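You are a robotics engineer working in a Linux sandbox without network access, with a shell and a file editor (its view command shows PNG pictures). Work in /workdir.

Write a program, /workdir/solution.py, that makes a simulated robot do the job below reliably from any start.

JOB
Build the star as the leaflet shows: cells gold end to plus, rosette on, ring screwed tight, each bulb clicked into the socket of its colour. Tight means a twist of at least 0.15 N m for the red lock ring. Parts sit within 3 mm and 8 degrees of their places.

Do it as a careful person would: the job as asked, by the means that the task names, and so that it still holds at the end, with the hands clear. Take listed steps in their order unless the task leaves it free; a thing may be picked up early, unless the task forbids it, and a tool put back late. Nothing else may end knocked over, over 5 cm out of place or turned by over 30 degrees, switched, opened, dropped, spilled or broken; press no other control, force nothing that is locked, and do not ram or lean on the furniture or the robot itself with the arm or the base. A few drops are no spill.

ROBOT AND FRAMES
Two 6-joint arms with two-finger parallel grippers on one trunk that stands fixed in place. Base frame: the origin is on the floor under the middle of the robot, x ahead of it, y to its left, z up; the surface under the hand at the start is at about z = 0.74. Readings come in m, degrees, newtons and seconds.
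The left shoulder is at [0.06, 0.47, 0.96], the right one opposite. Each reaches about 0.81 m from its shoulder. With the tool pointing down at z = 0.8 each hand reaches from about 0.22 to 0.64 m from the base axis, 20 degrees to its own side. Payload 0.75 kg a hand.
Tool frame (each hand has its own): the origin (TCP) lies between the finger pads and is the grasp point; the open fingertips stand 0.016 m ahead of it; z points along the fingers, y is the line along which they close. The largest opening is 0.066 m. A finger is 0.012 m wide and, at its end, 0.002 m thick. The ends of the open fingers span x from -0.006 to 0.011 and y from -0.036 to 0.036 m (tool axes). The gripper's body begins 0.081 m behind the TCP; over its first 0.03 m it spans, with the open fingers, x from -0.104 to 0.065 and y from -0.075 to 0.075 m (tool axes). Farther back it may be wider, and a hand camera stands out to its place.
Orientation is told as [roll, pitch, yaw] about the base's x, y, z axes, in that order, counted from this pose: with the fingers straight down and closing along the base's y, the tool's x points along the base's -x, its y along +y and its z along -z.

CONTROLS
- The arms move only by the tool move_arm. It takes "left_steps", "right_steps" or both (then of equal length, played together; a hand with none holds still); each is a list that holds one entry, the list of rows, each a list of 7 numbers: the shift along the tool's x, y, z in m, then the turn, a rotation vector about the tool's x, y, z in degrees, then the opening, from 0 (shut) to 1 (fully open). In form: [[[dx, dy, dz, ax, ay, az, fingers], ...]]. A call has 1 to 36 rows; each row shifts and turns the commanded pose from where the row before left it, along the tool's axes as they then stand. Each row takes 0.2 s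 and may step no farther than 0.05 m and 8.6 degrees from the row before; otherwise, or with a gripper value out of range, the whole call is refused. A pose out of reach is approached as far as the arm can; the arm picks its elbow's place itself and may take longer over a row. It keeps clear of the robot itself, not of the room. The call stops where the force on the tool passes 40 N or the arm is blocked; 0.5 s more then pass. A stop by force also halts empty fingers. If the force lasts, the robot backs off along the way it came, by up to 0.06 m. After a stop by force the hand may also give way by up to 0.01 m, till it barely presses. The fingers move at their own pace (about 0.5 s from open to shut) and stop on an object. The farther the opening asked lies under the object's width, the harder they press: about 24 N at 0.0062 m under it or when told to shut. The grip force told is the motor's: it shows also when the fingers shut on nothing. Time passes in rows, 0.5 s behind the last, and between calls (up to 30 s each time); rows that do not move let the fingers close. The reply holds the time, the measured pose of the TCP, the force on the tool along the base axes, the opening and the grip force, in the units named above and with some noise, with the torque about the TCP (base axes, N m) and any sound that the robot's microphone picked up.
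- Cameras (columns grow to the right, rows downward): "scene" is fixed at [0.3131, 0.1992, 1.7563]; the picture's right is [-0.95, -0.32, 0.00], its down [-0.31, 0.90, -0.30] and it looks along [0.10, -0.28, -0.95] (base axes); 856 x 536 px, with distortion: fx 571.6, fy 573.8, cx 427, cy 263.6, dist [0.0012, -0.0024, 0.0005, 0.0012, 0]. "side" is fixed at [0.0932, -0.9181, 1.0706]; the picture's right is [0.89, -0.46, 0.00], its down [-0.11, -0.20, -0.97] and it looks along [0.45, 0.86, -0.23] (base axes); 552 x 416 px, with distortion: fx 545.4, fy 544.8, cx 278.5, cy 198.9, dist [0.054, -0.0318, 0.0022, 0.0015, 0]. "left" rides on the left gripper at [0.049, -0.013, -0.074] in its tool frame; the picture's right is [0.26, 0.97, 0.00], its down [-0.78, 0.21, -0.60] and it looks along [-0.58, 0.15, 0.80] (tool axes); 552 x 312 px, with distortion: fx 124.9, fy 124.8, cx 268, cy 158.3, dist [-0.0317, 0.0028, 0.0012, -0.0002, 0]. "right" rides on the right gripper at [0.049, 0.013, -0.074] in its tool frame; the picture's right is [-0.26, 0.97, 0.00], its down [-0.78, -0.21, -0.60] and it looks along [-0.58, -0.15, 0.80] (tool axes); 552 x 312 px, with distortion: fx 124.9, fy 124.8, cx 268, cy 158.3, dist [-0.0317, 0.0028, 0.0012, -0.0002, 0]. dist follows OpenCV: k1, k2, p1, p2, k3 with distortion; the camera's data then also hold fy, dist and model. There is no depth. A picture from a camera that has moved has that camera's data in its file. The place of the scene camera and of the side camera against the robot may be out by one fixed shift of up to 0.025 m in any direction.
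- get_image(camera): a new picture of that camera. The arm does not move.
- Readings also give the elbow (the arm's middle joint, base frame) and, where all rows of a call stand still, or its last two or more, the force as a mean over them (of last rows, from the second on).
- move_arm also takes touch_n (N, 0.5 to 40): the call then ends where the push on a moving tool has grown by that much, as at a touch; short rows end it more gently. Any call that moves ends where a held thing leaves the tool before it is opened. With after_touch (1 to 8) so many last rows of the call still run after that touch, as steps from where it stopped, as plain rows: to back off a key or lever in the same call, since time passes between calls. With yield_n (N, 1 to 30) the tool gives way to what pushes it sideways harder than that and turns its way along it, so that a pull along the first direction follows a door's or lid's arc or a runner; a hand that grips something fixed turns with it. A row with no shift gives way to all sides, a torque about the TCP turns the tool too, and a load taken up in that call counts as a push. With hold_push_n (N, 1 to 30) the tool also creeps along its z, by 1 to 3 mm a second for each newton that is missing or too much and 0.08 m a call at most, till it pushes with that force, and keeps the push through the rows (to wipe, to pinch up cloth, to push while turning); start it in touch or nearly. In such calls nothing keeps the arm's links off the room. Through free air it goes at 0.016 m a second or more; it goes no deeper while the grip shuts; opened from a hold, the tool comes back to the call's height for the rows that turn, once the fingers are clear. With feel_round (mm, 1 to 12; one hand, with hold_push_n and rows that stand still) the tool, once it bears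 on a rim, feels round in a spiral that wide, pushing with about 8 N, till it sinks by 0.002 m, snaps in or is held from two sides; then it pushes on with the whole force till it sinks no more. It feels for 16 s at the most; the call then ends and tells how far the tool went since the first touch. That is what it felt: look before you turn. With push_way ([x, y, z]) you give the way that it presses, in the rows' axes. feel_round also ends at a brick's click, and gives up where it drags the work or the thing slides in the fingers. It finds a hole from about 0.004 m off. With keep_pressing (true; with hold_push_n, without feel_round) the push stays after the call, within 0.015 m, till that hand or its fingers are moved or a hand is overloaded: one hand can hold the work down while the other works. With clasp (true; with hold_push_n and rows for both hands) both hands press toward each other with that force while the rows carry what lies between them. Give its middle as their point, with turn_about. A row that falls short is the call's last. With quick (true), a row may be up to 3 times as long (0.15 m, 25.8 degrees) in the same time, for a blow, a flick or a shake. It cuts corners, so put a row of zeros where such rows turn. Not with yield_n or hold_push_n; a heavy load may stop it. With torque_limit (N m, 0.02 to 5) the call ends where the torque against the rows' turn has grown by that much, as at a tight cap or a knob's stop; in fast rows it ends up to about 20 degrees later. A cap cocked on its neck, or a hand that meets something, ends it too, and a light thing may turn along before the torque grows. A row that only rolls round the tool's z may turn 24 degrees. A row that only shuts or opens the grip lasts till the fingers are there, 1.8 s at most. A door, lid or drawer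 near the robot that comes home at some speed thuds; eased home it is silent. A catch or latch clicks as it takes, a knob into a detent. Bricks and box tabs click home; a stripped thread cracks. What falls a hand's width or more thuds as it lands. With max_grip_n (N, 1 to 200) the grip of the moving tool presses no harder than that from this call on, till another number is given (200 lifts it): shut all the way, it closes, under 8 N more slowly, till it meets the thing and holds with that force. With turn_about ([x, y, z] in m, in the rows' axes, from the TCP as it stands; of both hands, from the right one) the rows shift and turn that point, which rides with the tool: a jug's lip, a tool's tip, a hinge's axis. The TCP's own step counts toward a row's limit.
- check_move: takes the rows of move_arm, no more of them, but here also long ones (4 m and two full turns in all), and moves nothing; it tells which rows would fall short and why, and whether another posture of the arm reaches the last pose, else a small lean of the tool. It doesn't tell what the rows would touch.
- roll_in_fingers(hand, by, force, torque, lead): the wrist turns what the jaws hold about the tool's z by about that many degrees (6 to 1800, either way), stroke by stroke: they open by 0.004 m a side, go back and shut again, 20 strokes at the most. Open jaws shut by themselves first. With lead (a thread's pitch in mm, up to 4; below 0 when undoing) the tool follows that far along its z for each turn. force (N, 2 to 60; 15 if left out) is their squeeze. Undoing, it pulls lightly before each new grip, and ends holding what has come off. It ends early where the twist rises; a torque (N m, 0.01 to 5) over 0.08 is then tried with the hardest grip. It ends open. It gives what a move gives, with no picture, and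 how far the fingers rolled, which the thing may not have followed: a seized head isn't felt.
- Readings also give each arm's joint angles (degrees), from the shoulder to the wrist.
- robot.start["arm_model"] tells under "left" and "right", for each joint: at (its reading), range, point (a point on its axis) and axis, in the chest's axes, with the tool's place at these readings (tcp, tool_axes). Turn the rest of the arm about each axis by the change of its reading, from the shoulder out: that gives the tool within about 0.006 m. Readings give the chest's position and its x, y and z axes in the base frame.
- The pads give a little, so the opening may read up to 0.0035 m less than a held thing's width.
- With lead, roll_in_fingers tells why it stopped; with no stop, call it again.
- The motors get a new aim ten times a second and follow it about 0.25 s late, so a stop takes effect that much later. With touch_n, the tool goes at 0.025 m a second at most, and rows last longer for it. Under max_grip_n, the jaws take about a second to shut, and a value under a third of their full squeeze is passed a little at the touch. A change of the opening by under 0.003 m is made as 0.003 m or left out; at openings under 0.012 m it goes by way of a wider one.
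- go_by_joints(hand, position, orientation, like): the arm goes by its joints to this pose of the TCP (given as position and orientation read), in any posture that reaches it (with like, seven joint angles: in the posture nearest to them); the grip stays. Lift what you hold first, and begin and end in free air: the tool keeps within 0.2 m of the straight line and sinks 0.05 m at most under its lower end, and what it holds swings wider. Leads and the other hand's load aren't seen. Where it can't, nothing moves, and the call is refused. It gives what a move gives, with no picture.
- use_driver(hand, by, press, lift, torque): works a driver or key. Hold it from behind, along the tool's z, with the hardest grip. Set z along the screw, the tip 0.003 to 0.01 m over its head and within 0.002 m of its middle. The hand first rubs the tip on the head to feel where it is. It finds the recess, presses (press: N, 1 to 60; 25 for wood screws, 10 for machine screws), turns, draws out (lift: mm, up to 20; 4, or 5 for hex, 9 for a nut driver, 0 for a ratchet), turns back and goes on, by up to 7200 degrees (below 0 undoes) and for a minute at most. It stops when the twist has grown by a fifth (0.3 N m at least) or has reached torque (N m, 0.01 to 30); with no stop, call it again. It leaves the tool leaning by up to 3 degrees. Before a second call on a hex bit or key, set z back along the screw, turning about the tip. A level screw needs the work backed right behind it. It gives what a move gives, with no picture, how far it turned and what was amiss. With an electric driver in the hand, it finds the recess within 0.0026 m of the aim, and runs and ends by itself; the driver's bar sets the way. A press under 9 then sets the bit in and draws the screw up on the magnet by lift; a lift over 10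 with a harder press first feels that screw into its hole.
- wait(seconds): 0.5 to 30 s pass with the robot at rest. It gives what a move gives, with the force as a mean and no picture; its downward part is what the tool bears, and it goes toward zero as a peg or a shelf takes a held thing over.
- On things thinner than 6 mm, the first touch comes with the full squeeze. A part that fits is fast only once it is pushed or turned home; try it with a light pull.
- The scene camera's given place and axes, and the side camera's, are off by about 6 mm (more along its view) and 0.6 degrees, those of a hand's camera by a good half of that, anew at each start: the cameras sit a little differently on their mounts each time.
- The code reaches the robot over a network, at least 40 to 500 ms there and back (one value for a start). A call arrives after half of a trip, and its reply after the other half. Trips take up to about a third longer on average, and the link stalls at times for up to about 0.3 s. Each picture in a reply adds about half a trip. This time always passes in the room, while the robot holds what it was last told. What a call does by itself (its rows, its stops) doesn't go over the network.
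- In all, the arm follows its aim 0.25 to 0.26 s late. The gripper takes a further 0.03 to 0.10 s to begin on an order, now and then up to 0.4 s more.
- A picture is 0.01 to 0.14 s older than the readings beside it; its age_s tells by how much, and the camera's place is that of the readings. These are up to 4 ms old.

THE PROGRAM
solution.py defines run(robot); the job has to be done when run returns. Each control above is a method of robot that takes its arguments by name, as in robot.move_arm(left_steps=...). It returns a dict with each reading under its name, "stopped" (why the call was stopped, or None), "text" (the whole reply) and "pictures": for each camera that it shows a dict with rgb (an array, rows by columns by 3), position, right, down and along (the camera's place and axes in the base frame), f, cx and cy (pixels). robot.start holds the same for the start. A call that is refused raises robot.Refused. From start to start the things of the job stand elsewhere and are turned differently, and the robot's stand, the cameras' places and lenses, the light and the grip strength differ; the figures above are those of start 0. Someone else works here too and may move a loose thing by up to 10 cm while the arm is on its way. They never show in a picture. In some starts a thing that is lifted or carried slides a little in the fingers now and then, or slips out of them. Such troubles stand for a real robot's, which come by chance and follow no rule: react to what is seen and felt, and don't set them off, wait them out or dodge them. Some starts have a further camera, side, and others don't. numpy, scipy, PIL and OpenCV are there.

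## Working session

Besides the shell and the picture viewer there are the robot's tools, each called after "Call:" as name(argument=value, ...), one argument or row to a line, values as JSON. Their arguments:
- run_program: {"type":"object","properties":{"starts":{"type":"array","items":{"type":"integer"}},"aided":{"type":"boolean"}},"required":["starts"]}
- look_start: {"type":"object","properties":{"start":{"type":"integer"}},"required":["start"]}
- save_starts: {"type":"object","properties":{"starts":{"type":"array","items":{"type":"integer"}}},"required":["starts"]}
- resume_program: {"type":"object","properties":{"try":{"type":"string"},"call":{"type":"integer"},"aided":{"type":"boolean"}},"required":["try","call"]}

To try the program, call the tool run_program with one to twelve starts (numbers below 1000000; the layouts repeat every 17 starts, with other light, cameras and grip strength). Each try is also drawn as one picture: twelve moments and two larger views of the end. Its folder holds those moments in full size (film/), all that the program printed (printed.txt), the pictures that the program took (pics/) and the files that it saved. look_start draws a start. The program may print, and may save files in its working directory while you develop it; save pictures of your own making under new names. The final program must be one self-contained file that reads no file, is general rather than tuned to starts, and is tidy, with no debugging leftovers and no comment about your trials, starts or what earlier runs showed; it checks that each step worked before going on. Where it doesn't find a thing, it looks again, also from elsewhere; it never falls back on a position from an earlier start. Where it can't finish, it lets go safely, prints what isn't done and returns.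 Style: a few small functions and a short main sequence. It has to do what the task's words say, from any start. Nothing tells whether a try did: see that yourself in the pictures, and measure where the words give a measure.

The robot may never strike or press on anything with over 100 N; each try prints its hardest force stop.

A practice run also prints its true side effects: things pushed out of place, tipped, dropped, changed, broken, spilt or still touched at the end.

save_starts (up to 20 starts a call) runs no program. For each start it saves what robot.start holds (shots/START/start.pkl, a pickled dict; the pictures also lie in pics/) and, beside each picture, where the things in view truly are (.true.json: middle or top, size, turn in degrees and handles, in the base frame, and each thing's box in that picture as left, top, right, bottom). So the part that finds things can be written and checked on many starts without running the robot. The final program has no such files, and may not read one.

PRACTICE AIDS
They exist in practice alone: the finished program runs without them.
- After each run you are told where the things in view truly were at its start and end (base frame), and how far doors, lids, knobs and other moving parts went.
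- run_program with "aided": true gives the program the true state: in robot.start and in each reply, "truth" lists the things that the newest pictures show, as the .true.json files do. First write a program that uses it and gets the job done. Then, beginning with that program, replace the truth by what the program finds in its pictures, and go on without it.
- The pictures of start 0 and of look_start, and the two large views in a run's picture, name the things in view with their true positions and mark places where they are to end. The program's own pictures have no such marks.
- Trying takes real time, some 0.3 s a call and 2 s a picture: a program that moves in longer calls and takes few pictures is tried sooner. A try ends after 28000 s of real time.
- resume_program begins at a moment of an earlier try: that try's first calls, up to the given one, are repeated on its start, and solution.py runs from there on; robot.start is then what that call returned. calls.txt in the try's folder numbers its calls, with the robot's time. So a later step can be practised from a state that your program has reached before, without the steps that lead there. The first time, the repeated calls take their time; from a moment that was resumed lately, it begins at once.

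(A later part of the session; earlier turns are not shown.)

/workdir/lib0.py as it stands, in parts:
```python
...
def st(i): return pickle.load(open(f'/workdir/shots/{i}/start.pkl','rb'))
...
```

Call:
run_program(
  starts=[120,124,125,126,127,128,129,130,132,133,134,136],
  aided=true,
)

```text
start 120: the program ran to its end; ended at 848 s after 446 calls; force stops 0; side effects: none; picture: runs/050_start120/film.png
truly, at the start (base frame, m): star frame middle [0.604, 0.086, 0.771], turned -82.0 degrees; gold rosette middle [0.676, 0.345, 0.746], turned -103.0 degrees; green bulb middle [0.644, -0.358, 0.751], turned 12.0 degrees; white bulb middle [0.33, -0.012, 0.751], turned 10.0 degrees; red bulb middle [0.34, -0.257, 0.751], turned -159.0 degrees; orange bulb middle [0.329, -0.12, 0.751], turned -93.0 degrees; blue bulb middle [0.625, -0.133, 0.751], turned -140.0 degrees; yellow bulb middle [0.444, -0.367, 0.751], turned 155.0 degrees; penlight cell middle [0.307, 0.244, 0.747], turned -173.0 degrees; penlight cell middle [0.431, 0.463, 0.747], turned 76.0 degrees; red lock ring middle [0.51, 0.51, 0.746], turned 63.0 degrees; cell rest middle [0.47, 0.34, 0.744], turned -90.0 degrees; bulb holder middle [0.51, -0.2, 0.749], turned -90.0 degrees
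truly, at the end (base frame, m): star frame middle [0.421, 0.04, 0.771], turned -63.0 degrees; gold rosette middle [0.409, 0.034, 0.783], turned 146.0 degrees; green bulb middle [0.298, 0.051, 0.787], turned -53.0 degrees; white bulb middle [0.409, 0.033, 0.822], turned -178.0 degrees; red bulb middle [0.508, 0.084, 0.787], turned -61.0 degrees; orange bulb middle [0.488, -0.046, 0.787], turned -77.0 degrees; blue bulb middle [0.358, -0.066, 0.787], turned 150.0 degrees; yellow bulb middle [0.391, 0.144, 0.787], turned -127.0 degrees; penlight cell middle [0.373, 0.015, 0.765], turned -62.0 degrees; penlight cell middle [0.444, 0.051, 0.766], turned -64.0 degrees; red lock ring middle [0.409, 0.033, 0.796], turned 24.0 degrees; cell rest middle [0.47, 0.34, 0.744], turned -90.0 degrees
The star is built.

start 124: the program ran to its end; ended at 871 s after 464 calls; force stops 0; side effects: none; picture: runs/050_start124/film.png
truly, at the start (base frame, m): star frame middle [0.604, 0.11, 0.771], turned 97.0 degrees; gold rosette middle [0.619, 0.355, 0.746], turned -89.0 degrees; green bulb middle [0.338, -0.009, 0.751], turned -95.0 degrees; white bulb middle [0.63, -0.328, 0.751], turned -18.0 degrees; red bulb middle [0.553, -0.363, 0.751], turned 34.0 degrees; orange bulb middle [0.343, -0.291, 0.751], turned -135.0 degrees; blue bulb middle [0.364, -0.083, 0.751], turned 18.0 degrees; yellow bulb middle [0.664, -0.134, 0.751], turned 176.0 degrees; penlight cell middle [0.361, 0.156, 0.747], turned -175.0 degrees; penlight cell middle [0.44, 0.499, 0.747], turned 53.0 degrees; red lock ring middle [0.638, 0.502, 0.746], turned 150.0 degrees; bulb holder middle [0.51, -0.2, 0.749], turned -90.0 degrees
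truly, at the end (base frame, m): star frame middle [0.397, 0.024, 0.771], turned 84.0 degrees; gold rosette middle [0.411, 0.023, 0.783], turned -17.0 degrees; green bulb middle [0.494, -0.052, 0.787], turned -79.0 degrees; white bulb middle [0.411, 0.023, 0.822], turned -78.0 degrees; red bulb middle [0.299, 0.034, 0.787], turned -53.0 degrees; orange bulb middle [0.388, 0.132, 0.787], turned -125.0 degrees; blue bulb middle [0.508, 0.079, 0.787], turned 157.0 degrees; yellow bulb middle [0.365, -0.08, 0.787], turned -169.0 degrees; penlight cell middle [0.451, 0.018, 0.765], turned 83.0 degrees; penlight cell middle [0.371, 0.027, 0.765], turned 84.0 degrees; red lock ring middle [0.411, 0.023, 0.796], turned 83.0 degrees; cell rest middle [0.47, 0.34, 0.744], turned -90.0 degrees
The star is built.

start 125: the program ran to its end; ended at 876 s after 434 calls; force stops 0; side effects: none; picture: runs/050_start125/film.png
truly, at the start (base frame, m): star frame middle [0.6, -0.057, 0.771], turned -99.0 degrees; gold rosette middle [0.662, 0.255, 0.746], turned -142.0 degrees; green bulb middle [0.667, -0.339, 0.751], turned 88.0 degrees; white bulb middle [0.283, -0.229, 0.751], turned 75.0 degrees; red bulb middle [0.354, -0.49, 0.751], turned 127.0 degrees; orange bulb middle [0.69, -0.257, 0.751], turned 129.0 degrees; blue bulb middle [0.387, -0.172, 0.751], turned 108.0 degrees; yellow bulb middle [0.647, -0.442, 0.751], turned -65.0 degrees; penlight cell middle [0.348, -0.028, 0.747], turned 24.0 degrees; penlight cell middle [0.491, 0.287, 0.747], turned 86.0 degrees; red lock ring middle [0.436, 0.303, 0.746], turned 72.0 degrees; bulb holder middle [0.51, -0.35, 0.749], turned -90.0 degrees; cell rest middle [0.47, 0.19, 0.744], turned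 -90.0 degrees
truly, at the end (base frame, m): star frame middle [0.421, -0.005, 0.771], turned -76.0 degrees; gold rosette middle [0.408, -0.008, 0.783], turned 117.0 degrees; green bulb middle [0.303, 0.034, 0.787], turned -58.0 degrees; white bulb middle [0.407, -0.008, 0.822], turned -62.0 degrees; red bulb middle [0.516, 0.018, 0.787], turned -63.0 degrees; orange bulb middle [0.466, -0.104, 0.787], turned -152.0 degrees; blue bulb middle [0.334, -0.094, 0.787], turned 1.0 degrees; yellow bulb middle [0.415, 0.103, 0.787], turned -142.0 degrees; penlight cell middle [0.368, -0.018, 0.766], turned -75.0 degrees; penlight cell middle [0.446, 0.001, 0.765], turned -77.0 degrees; red lock ring middle [0.407, -0.008, 0.796], turned -86.0 degrees; bulb holder middle [0.51, -0.35, 0.749], turned -90.0 degrees
The star is built.

start 126: the program ran to its end; ended at 840 s after 464 calls; force stops 0; side effects: none; picture: runs/050_start126/film.png
truly, at the start (base frame, m): star frame middle [0.647, -0.097, 0.771], turned -10.0 degrees; gold rosette middle [0.708, 0.24, 0.746], turned 3.0 degrees; green bulb middle [0.441, -0.065, 0.751], turned -149.0 degrees; white bulb middle [0.731, -0.391, 0.751], turned -171.0 degrees; red bulb middle [0.331, -0.366, 0.751], turned -66.0 degrees; orange bulb middle [0.331, -0.286, 0.751], turned 122.0 degrees; blue bulb middle [0.324, -0.207, 0.751], turned -106.0 degrees; yellow bulb middle [0.574, -0.564, 0.751], turned 126.0 degrees; penlight cell middle [0.382, -0.137, 0.747], turned -32.0 degrees; penlight cell middle [0.594, 0.159, 0.747], turned 60.0 degrees; red lock ring middle [0.57, 0.291, 0.746], turned 46.0 degrees; cell rest middle [0.47, 0.14, 0.744], turned -90.0 degrees; bulb holder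 middle [0.51, -0.4, 0.749], turned -90.0 degrees
truly, at the end (base frame, m): star frame middle [0.417, 0.021, 0.771], turned -54.0 degrees; gold rosette middle [0.406, 0.013, 0.783], turned -107.0 degrees; green bulb middle [0.294, 0.013, 0.787], turned -39.0 degrees; white bulb middle [0.406, 0.013, 0.822], turned -142.0 degrees; red bulb middle [0.497, 0.078, 0.787], turned -69.0 degrees; orange bulb middle [0.496, -0.054, 0.787], turned -43.0 degrees; blue bulb middle [0.371, -0.094, 0.787], turned -12.0 degrees; yellow bulb middle [0.372, 0.12, 0.787], turned -132.0 degrees; penlight cell middle [0.373, -0.011, 0.766], turned -53.0 degrees; penlight cell middle [0.438, 0.036, 0.765], turned -55.0 degrees; red lock ring middle [0.406, 0.013, 0.796], turned 109.0 degrees; bulb holder middle [0.51, -0.4, 0.749], turned -90.0 degrees
The star is built.

start 127: the program ran to its end; ended at 1070 s after 540 calls; force stops 0; side effects: none; picture: runs/050_start127/film.png
truly, at the start (base frame, m): star frame middle [0.636, 0.11, 0.771], turned 11.0 degrees; gold rosette middle [0.698, 0.439, 0.746], turned 155.0 degrees; green bulb middle [0.334, -0.327, 0.751], turned -110.0 degrees; white bulb middle [0.654, -0.162, 0.751], turned -114.0 degrees; red bulb middle [0.387, -0.22, 0.751], turned 50.0 degrees; orange bulb middle [0.406, -0.082, 0.751], turned -66.0 degrees; blue bulb middle [0.396, -0.151, 0.751], turned -160.0 degrees; yellow bulb middle [0.633, -0.364, 0.751], turned -84.0 degrees; penlight cell middle [0.411, 0.011, 0.747], turned -110.0 degrees; penlight cell middle [0.329, 0.129, 0.747], turned -94.0 degrees; red lock ring middle [0.285, 0.403, 0.746], turned 28.0 degrees; bulb holder middle [0.51, -0.2, 0.749],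 turned -90.0 degrees; cell rest middle [0.47, 0.34, 0.744], turned -90.0 degrees
truly, at the end (base frame, m): star frame middle [0.404, 0.048, 0.771], turned 10.0 degrees; gold rosette middle [0.407, 0.034, 0.783], turned 9.0 degrees; green bulb middle [0.358, -0.067, 0.787], turned -21.0 degrees; white bulb middle [0.406, 0.034, 0.822], turned -52.0 degrees; red bulb middle [0.386, 0.144, 0.787], turned -116.0 degrees; orange bulb middle [0.505, 0.087, 0.787], turned 111.0 degrees; blue bulb middle [0.487, -0.043, 0.787], turned -40.0 degrees; yellow bulb middle [0.295, 0.049, 0.787], turned -45.0 degrees; penlight cell middle [0.414, -0.005, 0.766], turned 10.0 degrees; penlight cell middle [0.399, 0.073, 0.765], turned 10.0 degrees; red lock ring middle [0.406, 0.034, 0.796], turned 133.0 degrees; cell rest middle [0.47, 0.34, 0.744], turned -90.0 degrees
While trying to fit the second cell: the second cell is not where it was.
While trying to fit the second cell: the second cell is not where it was.
While trying to fit the second cell: the second cell is not where it was.
The star is built.

start 128: the program ran to its end; ended at 1084 s after 552 calls; force stops 0; side effects: none; picture: runs/050_start128/film.png
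truly, at the start (base frame, m): star frame middle [0.617, 0.117, 0.771], turned 90.0 degrees; gold rosette middle [0.664, 0.376, 0.746], turned 51.0 degrees; green bulb middle [0.608, -0.358, 0.751], turned 117.0 degrees; white bulb middle [0.355, 0.0, 0.751], turned 19.0 degrees; red bulb middle [0.353, -0.247, 0.751], turned -16.0 degrees; orange bulb middle [0.631, -0.101, 0.751], turned 19.0 degrees; blue bulb middle [0.429, -0.085, 0.751], turned -171.0 degrees; yellow bulb middle [0.293, -0.079, 0.751], turned 163.0 degrees; penlight cell middle [0.363, 0.19, 0.747], turned -39.0 degrees; penlight cell middle [0.415, 0.268, 0.747], turned -76.0 degrees; red lock ring middle [0.625, 0.54, 0.746], turned -59.0 degrees; bulb holder middle [0.51, -0.2, 0.749], turned -90.0 degrees; cell rest middle [0.47, 0.34, 0.744], turned -90.0 degrees
truly, at the end (base frame, m): star frame middle [0.39, 0.028, 0.771], turned 84.0 degrees; gold rosette middle [0.404, 0.027, 0.783], turned -100.0 degrees; green bulb middle [0.487, -0.048, 0.787], turned -59.0 degrees; white bulb middle [0.404, 0.027, 0.822], turned -129.0 degrees; red bulb middle [0.292, 0.038, 0.787], turned -41.0 degrees; orange bulb middle [0.38, 0.136, 0.787], turned -111.0 degrees; blue bulb middle [0.501, 0.083, 0.787], turned 92.0 degrees; yellow bulb middle [0.359, -0.076, 0.787], turned -127.0 degrees; penlight cell middle [0.444, 0.023, 0.765], turned 84.0 degrees; penlight cell middle [0.364, 0.031, 0.766], turned 83.0 degrees; red lock ring middle [0.404, 0.027, 0.796], turned 130.0 degrees; cell rest middle [0.47, 0.34, 0.744], turned -90.0 degrees
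While trying to slide the star into reach: the hand has no room to put the second cell.
While trying to fit the blue bulb: the hand has no room to put the blue bulb.
While trying to fit the blue bulb: the hand has no room to put the blue bulb.
The star is built.

start 129: the program ran to its end; ended at 982 s after 463 calls; force stops 0; side effects: none; picture: runs/050_start129/film.png
truly, at the start (base frame, m): star frame middle [0.587, -0.104, 0.771], turned 86.0 degrees; gold rosette middle [0.655, 0.167, 0.746], turned 112.0 degrees; green bulb middle [0.596, -0.563, 0.751], turned 175.0 degrees; white bulb middle [0.417, -0.583, 0.751], turned 166.0 degrees; red bulb middle [0.745, -0.375, 0.751], turned -25.0 degrees; orange bulb middle [0.282, -0.368, 0.751], turned 159.0 degrees; blue bulb middle [0.405, -0.316, 0.751], turned -31.0 degrees; yellow bulb middle [0.38, -0.205, 0.751], turned -25.0 degrees; penlight cell middle [0.375, -0.123, 0.747], turned 34.0 degrees; penlight cell middle [0.614, 0.29, 0.747], turned -56.0 degrees; red lock ring middle [0.499, 0.36, 0.746], turned -167.0 degrees; bulb holder middle [0.51, -0.4, 0.749], turned -90.0 degrees; cell rest middle [0.47, 0.14, 0.744], turned -90.0 degrees
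truly, at the end (base frame, m): star frame middle [0.39, 0.008, 0.771], turned 82.0 degrees; gold rosette middle [0.404, 0.006, 0.783], turned -5.0 degrees; green bulb middle [0.484, -0.071, 0.787], turned -48.0 degrees; white bulb middle [0.404, 0.007, 0.822], turned -172.0 degrees; red bulb middle [0.293, 0.022, 0.787], turned -31.0 degrees; orange bulb middle [0.384, 0.117, 0.787], turned -118.0 degrees; blue bulb middle [0.503, 0.059, 0.787], turned -68.0 degrees; yellow bulb middle [0.355, -0.094, 0.787], turned 136.0 degrees; penlight cell middle [0.364, 0.012, 0.765], turned 82.0 degrees; penlight cell middle [0.443, 0.001, 0.765], turned 82.0 degrees; red lock ring middle [0.404, 0.007, 0.796], turned -137.0 degrees; bulb holder middle [0.51, -0.4, 0.749], turned -90.0 degrees
The star is built.

start 130: the program ran to its end; ended at 825 s after 446 calls; force stops 0; side effects: none; picture: runs/050_start130/film.png
truly, at the start (base frame, m): star frame middle [0.577, 0.005, 0.771], turned -89.0 degrees; gold rosette middle [0.681, 0.298, 0.746], turned 36.0 degrees; green bulb middle [0.647, -0.479, 0.751], turned -46.0 degrees; white bulb middle [0.314, -0.362, 0.751], turned 12.0 degrees; red bulb middle [0.604, -0.179, 0.751], turned 33.0 degrees; orange bulb middle [0.536, -0.215, 0.777], turned -91.0 degrees; blue bulb middle [0.391, -0.19, 0.751], turned -63.0 degrees; yellow bulb middle [0.304, -0.122, 0.751], turned -34.0 degrees; penlight cell middle [0.39, -0.044, 0.747], turned 122.0 degrees; penlight cell middle [0.464, 0.315, 0.747], turned 81.0 degrees; red lock ring middle [0.46, 0.406, 0.746], turned 42.0 degrees; bulb holder middle [0.504, -0.284, 0.749], turned -91.0 degrees; cell rest middle [0.473, 0.239, 0.744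], turned -65.0 degrees
truly, at the end (base frame, m): star frame middle [0.426, 0.016, 0.771], turned -80.0 degrees; gold rosette middle [0.413, 0.014, 0.783], turned 35.0 degrees; green bulb middle [0.312, 0.063, 0.787], turned -73.0 degrees; white bulb middle [0.413, 0.014, 0.822], turned -157.0 degrees; red bulb middle [0.523, 0.034, 0.787], turned -72.0 degrees; orange bulb middle [0.466, -0.085, 0.787], turned -81.0 degrees; blue bulb middle [0.335, -0.067, 0.787], turned -48.0 degrees; yellow bulb middle [0.428, 0.125, 0.787], turned -145.0 degrees; penlight cell middle [0.373, 0.007, 0.765], turned -79.0 degrees; penlight cell middle [0.452, 0.021, 0.765], turned -80.0 degrees; red lock ring middle [0.413, 0.014, 0.796], turned -175.0 degrees
The star is built.

start 132: the program ran to its end; ended at 899 s after 496 calls; force stops 0; side effects: none; picture: runs/050_start132/film.png
truly, at the start (base frame, m): star frame middle [0.599, -0.017, 0.771], turned -97.0 degrees; gold rosette middle [0.665, 0.246, 0.746], turned -159.0 degrees; green bulb middle [0.299, -0.164, 0.751], turned 85.0 degrees; white bulb middle [0.709, -0.24, 0.751], turned -108.0 degrees; red bulb middle [0.36, -0.115, 0.751], turned -174.0 degrees; orange bulb middle [0.632, -0.299, 0.751], turned -44.0 degrees; blue bulb middle [0.62, -0.38, 0.751], turned 136.0 degrees; yellow bulb middle [0.327, -0.278, 0.751], turned 34.0 degrees; penlight cell middle [0.38, 0.008, 0.747], turned -59.0 degrees; penlight cell middle [0.53, 0.41, 0.747], turned 75.0 degrees; red lock ring middle [0.43, 0.329, 0.746], turned 104.0 degrees; bulb holder middle [0.51, -0.3, 0.749], turned -90.0 degrees; cell rest middle [0.47, 0.24, 0.744], turned -90.0 degrees
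truly, at the end (base frame, m): star frame middle [0.426, 0.001, 0.771], turned -74.0 degrees; gold rosette middle [0.413, -0.003, 0.783], turned -120.0 degrees; green bulb middle [0.308, 0.036, 0.787], turned -39.0 degrees; white bulb middle [0.413, -0.003, 0.822], turned 178.0 degrees; red bulb middle [0.521, 0.028, 0.787], turned -54.0 degrees; orange bulb middle [0.475, -0.096, 0.787], turned -164.0 degrees; blue bulb middle [0.344, -0.091, 0.787], turned -31.0 degrees; yellow bulb middle [0.417, 0.109, 0.787], turned -126.0 degrees; penlight cell middle [0.374, -0.014, 0.765], turned -74.0 degrees; penlight cell middle [0.451, 0.008, 0.765], turned -75.0 degrees; red lock ring middle [0.413, -0.003, 0.796], turned 31.0 degrees
While trying to slide the star into reach: the second cell is not where it was.
The star is built.

start 133: the program ran to its end; ended at 981 s after 458 calls; force stops 0; side effects: none; picture: runs/050_start133/film.png
truly, at the start (base frame, m): star frame middle [0.612, 0.025, 0.771], turned -93.0 degrees; gold rosette middle [0.652, 0.343, 0.746], turned -121.0 degrees; green bulb middle [0.708, -0.254, 0.751], turned -23.0 degrees; white bulb middle [0.613, -0.218, 0.751], turned -96.0 degrees; red bulb middle [0.389, -0.256, 0.751], turned -85.0 degrees; orange bulb middle [0.371, -0.321, 0.751], turned 95.0 degrees; blue bulb middle [0.351, -0.127, 0.751], turned -1.0 degrees; yellow bulb middle [0.373, -0.416, 0.751], turned 70.0 degrees; penlight cell middle [0.407, 0.087, 0.747], turned 144.0 degrees; penlight cell middle [0.529, 0.325, 0.747], turned 87.0 degrees; red lock ring middle [0.331, 0.251, 0.746], turned -152.0 degrees; bulb holder middle [0.51, -0.3, 0.749], turned -90.0 degrees; cell rest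 middle [0.47, 0.24, 0.744], turned -90.0 degrees
truly, at the end (base frame, m): star frame middle [0.419, 0.017, 0.771], turned -77.0 degrees; gold rosette middle [0.405, 0.013, 0.783], turned 102.0 degrees; green bulb middle [0.302, 0.058, 0.787], turned -46.0 degrees; white bulb middle [0.405, 0.014, 0.822], turned -10.0 degrees; red bulb middle [0.514, 0.038, 0.787], turned -82.0 degrees; orange bulb middle [0.462, -0.083, 0.787], turned -150.0 degrees; blue bulb middle [0.331, -0.071, 0.787], turned 3.0 degrees; yellow bulb middle [0.416, 0.125, 0.787], turned -122.0 degrees; penlight cell middle [0.366, 0.005, 0.765], turned -78.0 degrees; penlight cell middle [0.444, 0.022, 0.765], turned -78.0 degrees; red lock ring middle [0.405, 0.014, 0.796], turned -127.0 degrees
While trying to fit the first cell: the first cell is not where it was.
The star is built.

start 134: the program ran to its end; ended at 627 s after 310 calls; force stops 0; side effects: none; picture: runs/050_start134/film.png
truly, at the start (base frame, m): star frame middle [0.655, 0.074, 0.771], turned -91.0 degrees; gold rosette middle [0.74, 0.381, 0.746], turned 141.0 degrees; green bulb middle [0.372, -0.071, 0.751], turned -97.0 degrees; white bulb middle [0.411, -0.363, 0.751], turned -74.0 degrees; red bulb middle [0.589, -0.412, 0.751], turned -179.0 degrees; orange bulb middle [0.452, -0.061, 0.751], turned -88.0 degrees; blue bulb middle [0.402, -0.144, 0.751], turned -129.0 degrees; yellow bulb middle [0.456, -0.302, 0.751], turned -32.0 degrees; penlight cell middle [0.469, 0.103, 0.747], turned -102.0 degrees; penlight cell middle [0.457, 0.258, 0.753], turned 40.0 degrees; red lock ring middle [0.492, 0.423, 0.746], turned 108.0 degrees; cell rest middle [0.441, 0.214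, 0.744], turned -125.0 degrees; bulb holder middle [0.56, -0.25, 0.749], turned -90.0 degrees
truly, at the end (base frame, m): star frame middle [0.41, -0.003, 0.771], turned -134.0 degrees; gold rosette middle [0.74, 0.381, 0.746], turned 141.0 degrees; green bulb middle [0.416, -0.236, 0.751], turned 125.0 degrees; white bulb middle [0.411, -0.363, 0.751], turned -74.0 degrees; red bulb middle [0.589, -0.412, 0.751], turned -179.0 degrees; orange bulb middle [0.499, -0.398, 0.751], turned 72.0 degrees; blue bulb middle [0.496, -0.479, 0.751], turned 88.0 degrees; yellow bulb middle [0.456, -0.302, 0.751], turned -32.0 degrees; penlight cell middle [0.429, -0.021, 0.765], turned -134.0 degrees; penlight cell middle [0.371, 0.035, 0.769], turned -134.0 degrees; red lock ring middle [0.492, 0.423, 0.746], turned 108.0 degrees
While trying to slide the star into reach: the first cell is not where it was.
While trying to fit the second cell: the hand has no room to put the second cell.
While trying to fit the second cell: the second cell is out of reach.
While trying to fit the second cell: the second cell is out of reach.
While trying to fit the second cell: the second cell is out of reach.
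While trying to fit the second cell: the second cell is out of reach.
While trying to fit the second cell: the second cell is out of reach.
While trying to fit the second cell: the second cell is out of reach.
While trying to fit the second cell: the second cell is out of reach.
While trying to fit the second cell: the second cell is out of reach.
While trying to fit the second cell: the second cell is out of reach.
While trying to fit the second cell: the second cell is out of reach.
While trying to fit the second cell: the second cell is out of reach.
Not done: fit the second cell, fit the rosette, fit the ring, tighten the ring, fit the white bulb, fit the yellow bulb, fit the green bulb, fit the red bulb, fit the blue bulb, fit the orange bulb.

start 136: the program ran to its end; ended at 405 s after 180 calls; force stops 0; side effects: none; picture: runs/050_start136/film.png
truly, at the start (base frame, m): star frame middle [0.594, -0.065, 0.771], turned 179.0 degrees; gold rosette middle [0.713, 0.17, 0.746], turned 95.0 degrees; green bulb middle [0.405, -0.2, 0.751], turned 11.0 degrees; white bulb middle [0.593, -0.486, 0.751], turned 21.0 degrees; red bulb middle [0.422, -0.294, 0.751], turned -116.0 degrees; orange bulb middle [0.725, -0.36, 0.751], turned -97.0 degrees; blue bulb middle [0.346, -0.365, 0.751], turned -121.0 degrees; yellow bulb middle [0.692, -0.272, 0.751], turned -1.0 degrees; penlight cell middle [0.332, 0.161, 0.747], turned 37.0 degrees; penlight cell middle [0.388, 0.214, 0.747], turned 108.0 degrees; red lock ring middle [0.574, 0.287, 0.746], turned 98.0 degrees; cell rest middle [0.52, 0.19, 0.744], turned -90.0 degrees; bulb holder middle [0.56, -0.35, 0.749], turned -90.0 degrees
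truly, at the end (base frame, m): star frame middle [0.418, -0.003, 0.771], turned -157.0 degrees; gold rosette middle [0.802, 0.191, 0.746], turned 95.0 degrees; green bulb middle [0.405, -0.2, 0.751], turned 11.0 degrees; white bulb middle [0.593, -0.486, 0.751], turned 21.0 degrees; red bulb middle [0.422, -0.294, 0.751], turned -116.0 degrees; orange bulb middle [0.725, -0.36, 0.751], turned -97.0 degrees; blue bulb middle [0.346, -0.365, 0.751], turned -121.0 degrees; yellow bulb middle [0.692, -0.272, 0.751], turned -1.0 degrees; penlight cell middle [0.428, -0.028, 0.765], turned -157.0 degrees; penlight cell middle [0.397, 0.047, 0.766], turned -157.0 degrees; red lock ring middle [0.574, 0.287, 0.746], turned 98.0 degrees
While trying to fit the rosette: the rosette is not where it was.
While trying to fit the rosette: the rosette is out of reach.
While trying to fit the rosette: the rosette is out of reach.
While trying to fit the rosette: the rosette is out of reach.
While trying to fit the rosette: the rosette is out of reach.
While trying to fit the rosette: the rosette is out of reach.
While trying to fit the rosette: the rosette is out of reach.
While trying to fit the rosette: the rosette is out of reach.
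While trying to fit the rosette: the rosette is out of reach.
While trying to fit the rosette: the rosette is out of reach.
While trying to fit the rosette: the rosette is out of reach.
While trying to fit the rosette: the rosette is out of reach.
Not done: fit the rosette, fit the ring, tighten the ring, fit the white bulb, fit the green bulb, fit the yellow bulb, fit the blue bulb, fit the red bulb, fit the orange bulb.
```

```bash
cd /workdir
python3 build.py solution.py | tail -1; grep -B30 -A12 "TROUBLE the hand has no room" runs/050_start134/notes.txt | grep -v kept | sed 's/  */ /g' | cut -c1-130 | tail -34; python3 -c "
from lib0 import *
print([j['range'] for j in st(0)['arm_model']['left']['joints']] if 'joints' in st(0)['arm_model']['left'] else st(0)['arm_model']['left'])" | cut -c1-400
```

```text
1603 lines; longest 120 ; over 120: 0
[167] hover [-0.4 -1.1 0.3 0.2 0.1 0.1]
[170] in [1. 0.2 6.4]
[172] pressed [0.9 0.5 3. ] [-0.7 -1.4 -3.8] True [9.9, 10.3, 15.6] ['heard: snap']
[176] close first cell 0.57 0.8 [ 1.8 1.2 0.8 1.6 7.1 -0. ]
[176] seat [ 2.1 1.1 0.2 1.1 4.9 -0. ] True True
[176] k 9 t 377.0
[178] ===== fit the second cell
[178] plan second cell 2.8
[178] grip second cell left (180, 0, 0) 0.014 2.0
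[181] close second cell 0.48 0.65 [ 0.5 -2.1 -4.2 2.3 0.5 -0. ]
[184] down [ 1.2 -0.9 2.8] [-29. 37. 96. -0. 47. 110.] [2.3, -1.3, 7.5]
[187] close second cell 0.44 0.8 [-3.2 -0.7 1.1 -0.4 8.7 0. ]
[187] carry 0.7 [380. 23.9 763.6]
[190] close second cell 0.52 0.94 [-6. -0.3 1.9 -0.2 9.4 -0. ]
[190] hover [-0.5 0.7 0.1 0. 0.1 -0.2]
[190] carry 1.8 [380.4 23.4 764.2]
[192] close second cell 0.61 0.96 [-0.9 0.1 0.1 0.1 2. 0. ]
[192] hover [-0.2 -0.2 0.1 -0.2 0. -0. ]
[195] in [ 0.5 -0.7 6.7]
[197] pressed [ 0.9 -0.8 4.2] [-0. 0.1 2.4] False [-4.9, 5.9, 16.9] []
[199] pressed [0.1 0. 2.4] [0.1 0. 2.1] False [9.4, -11.7, 26.6] []
[201] pressed [0.1 0. 2.2] [-0. 0.1 2.2] False [5.2, -7.8, 30.0] []
[204] carry inf [380.2 23.5 764.4]
[204] TROUBLE the hand has no room to put the second cell
[205] carry inf [453.3 254.8 745.8]
[209] k 10 t 432.3
[210] ===== fit the second cell
[213] close second cell 0.56 0.94 [-1.9 0.7 0.1 1.3 0.2 -0. ]
[213] seat [-1.9 0.7 0.1 1.3 0.2 -0. ] True True
[213] plan second cell inf
[213] detour inf
[213] nudge second cell inf None
[213] TROUBLE the second cell is out of reach
[218] k 11 t 451.1
{'at': [52.73, 21.06, 0.0, 66.09, 0.14, 93.53, 52.56], 'range': [[-175.0, 175.0], [-104.0, 70.0], [0.0, 0.0], [2.0, 178.0], [-175.0, 175.0], [-105.0, 126.0], [-175.0, 175.0]], 'point': [[0.06, 0.47, -0.048], [0.06, 0.47, 0.0], [0.06, 0.47, 0.0], [0.1589, 0.34, 0.2586], [0.2799, 0.181, 0.2685], [0.3404, 0.1015, 0.2735], [0.3394, 0.1024, 0.1688]], 'axis': [[0.0, 0.0, -1.0], [0.7958, 0.6055, 0.0], [0
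```

```bash
cd /workdir; ls; wc -l src/*.py
```

```text
a.pkl
a.txt
b.pkl
b.txt
build.py
cal0.pkl
cal0.py
dev.py
e1.py
e10.py
e11.py
e12.py
e13.py
e14.py
e15.py
e16.py
e17.py
e18.py
e19.py
e2.py
e20.py
e21.py
e22.py
e23.py
e24.py
e3.py
e4.py
e5.py
e6.py
e7.py
e8.py
e9.py
ev.py
ev2.py
ev3.py
exhelp.py
exlog.py
exparm.py
exrun.py
final.py
fing.py
held.pkl
hv.py
ih.py
ih2.py
inhand.pkl
kin.py
lay.py
le.py
lib0.py
mkres.py
mv.py
nv.py
pics
res.pkl
runs
sends.py
shots
simplan.py
solution.py
sp_a.txt
sp_b.txt
sp_new.txt
sp_old.txt
spsum.py
src
src_old1
src_old2
src_old3
src_old4
src_old5
src_old6
src_old7
start0
sv.py
t.py
t2.py
v
vis0.py
  125 src/10_geometry.py
  177 src/20_vision.py
  195 src/30_shapes.py
  115 src/40_finding.py
  298 src/50_arm.py
  225 src/60_planning.py
   99 src/70_bench.py
  200 src/80_handling.py
  191 src/90_job.py
 1625 total
```

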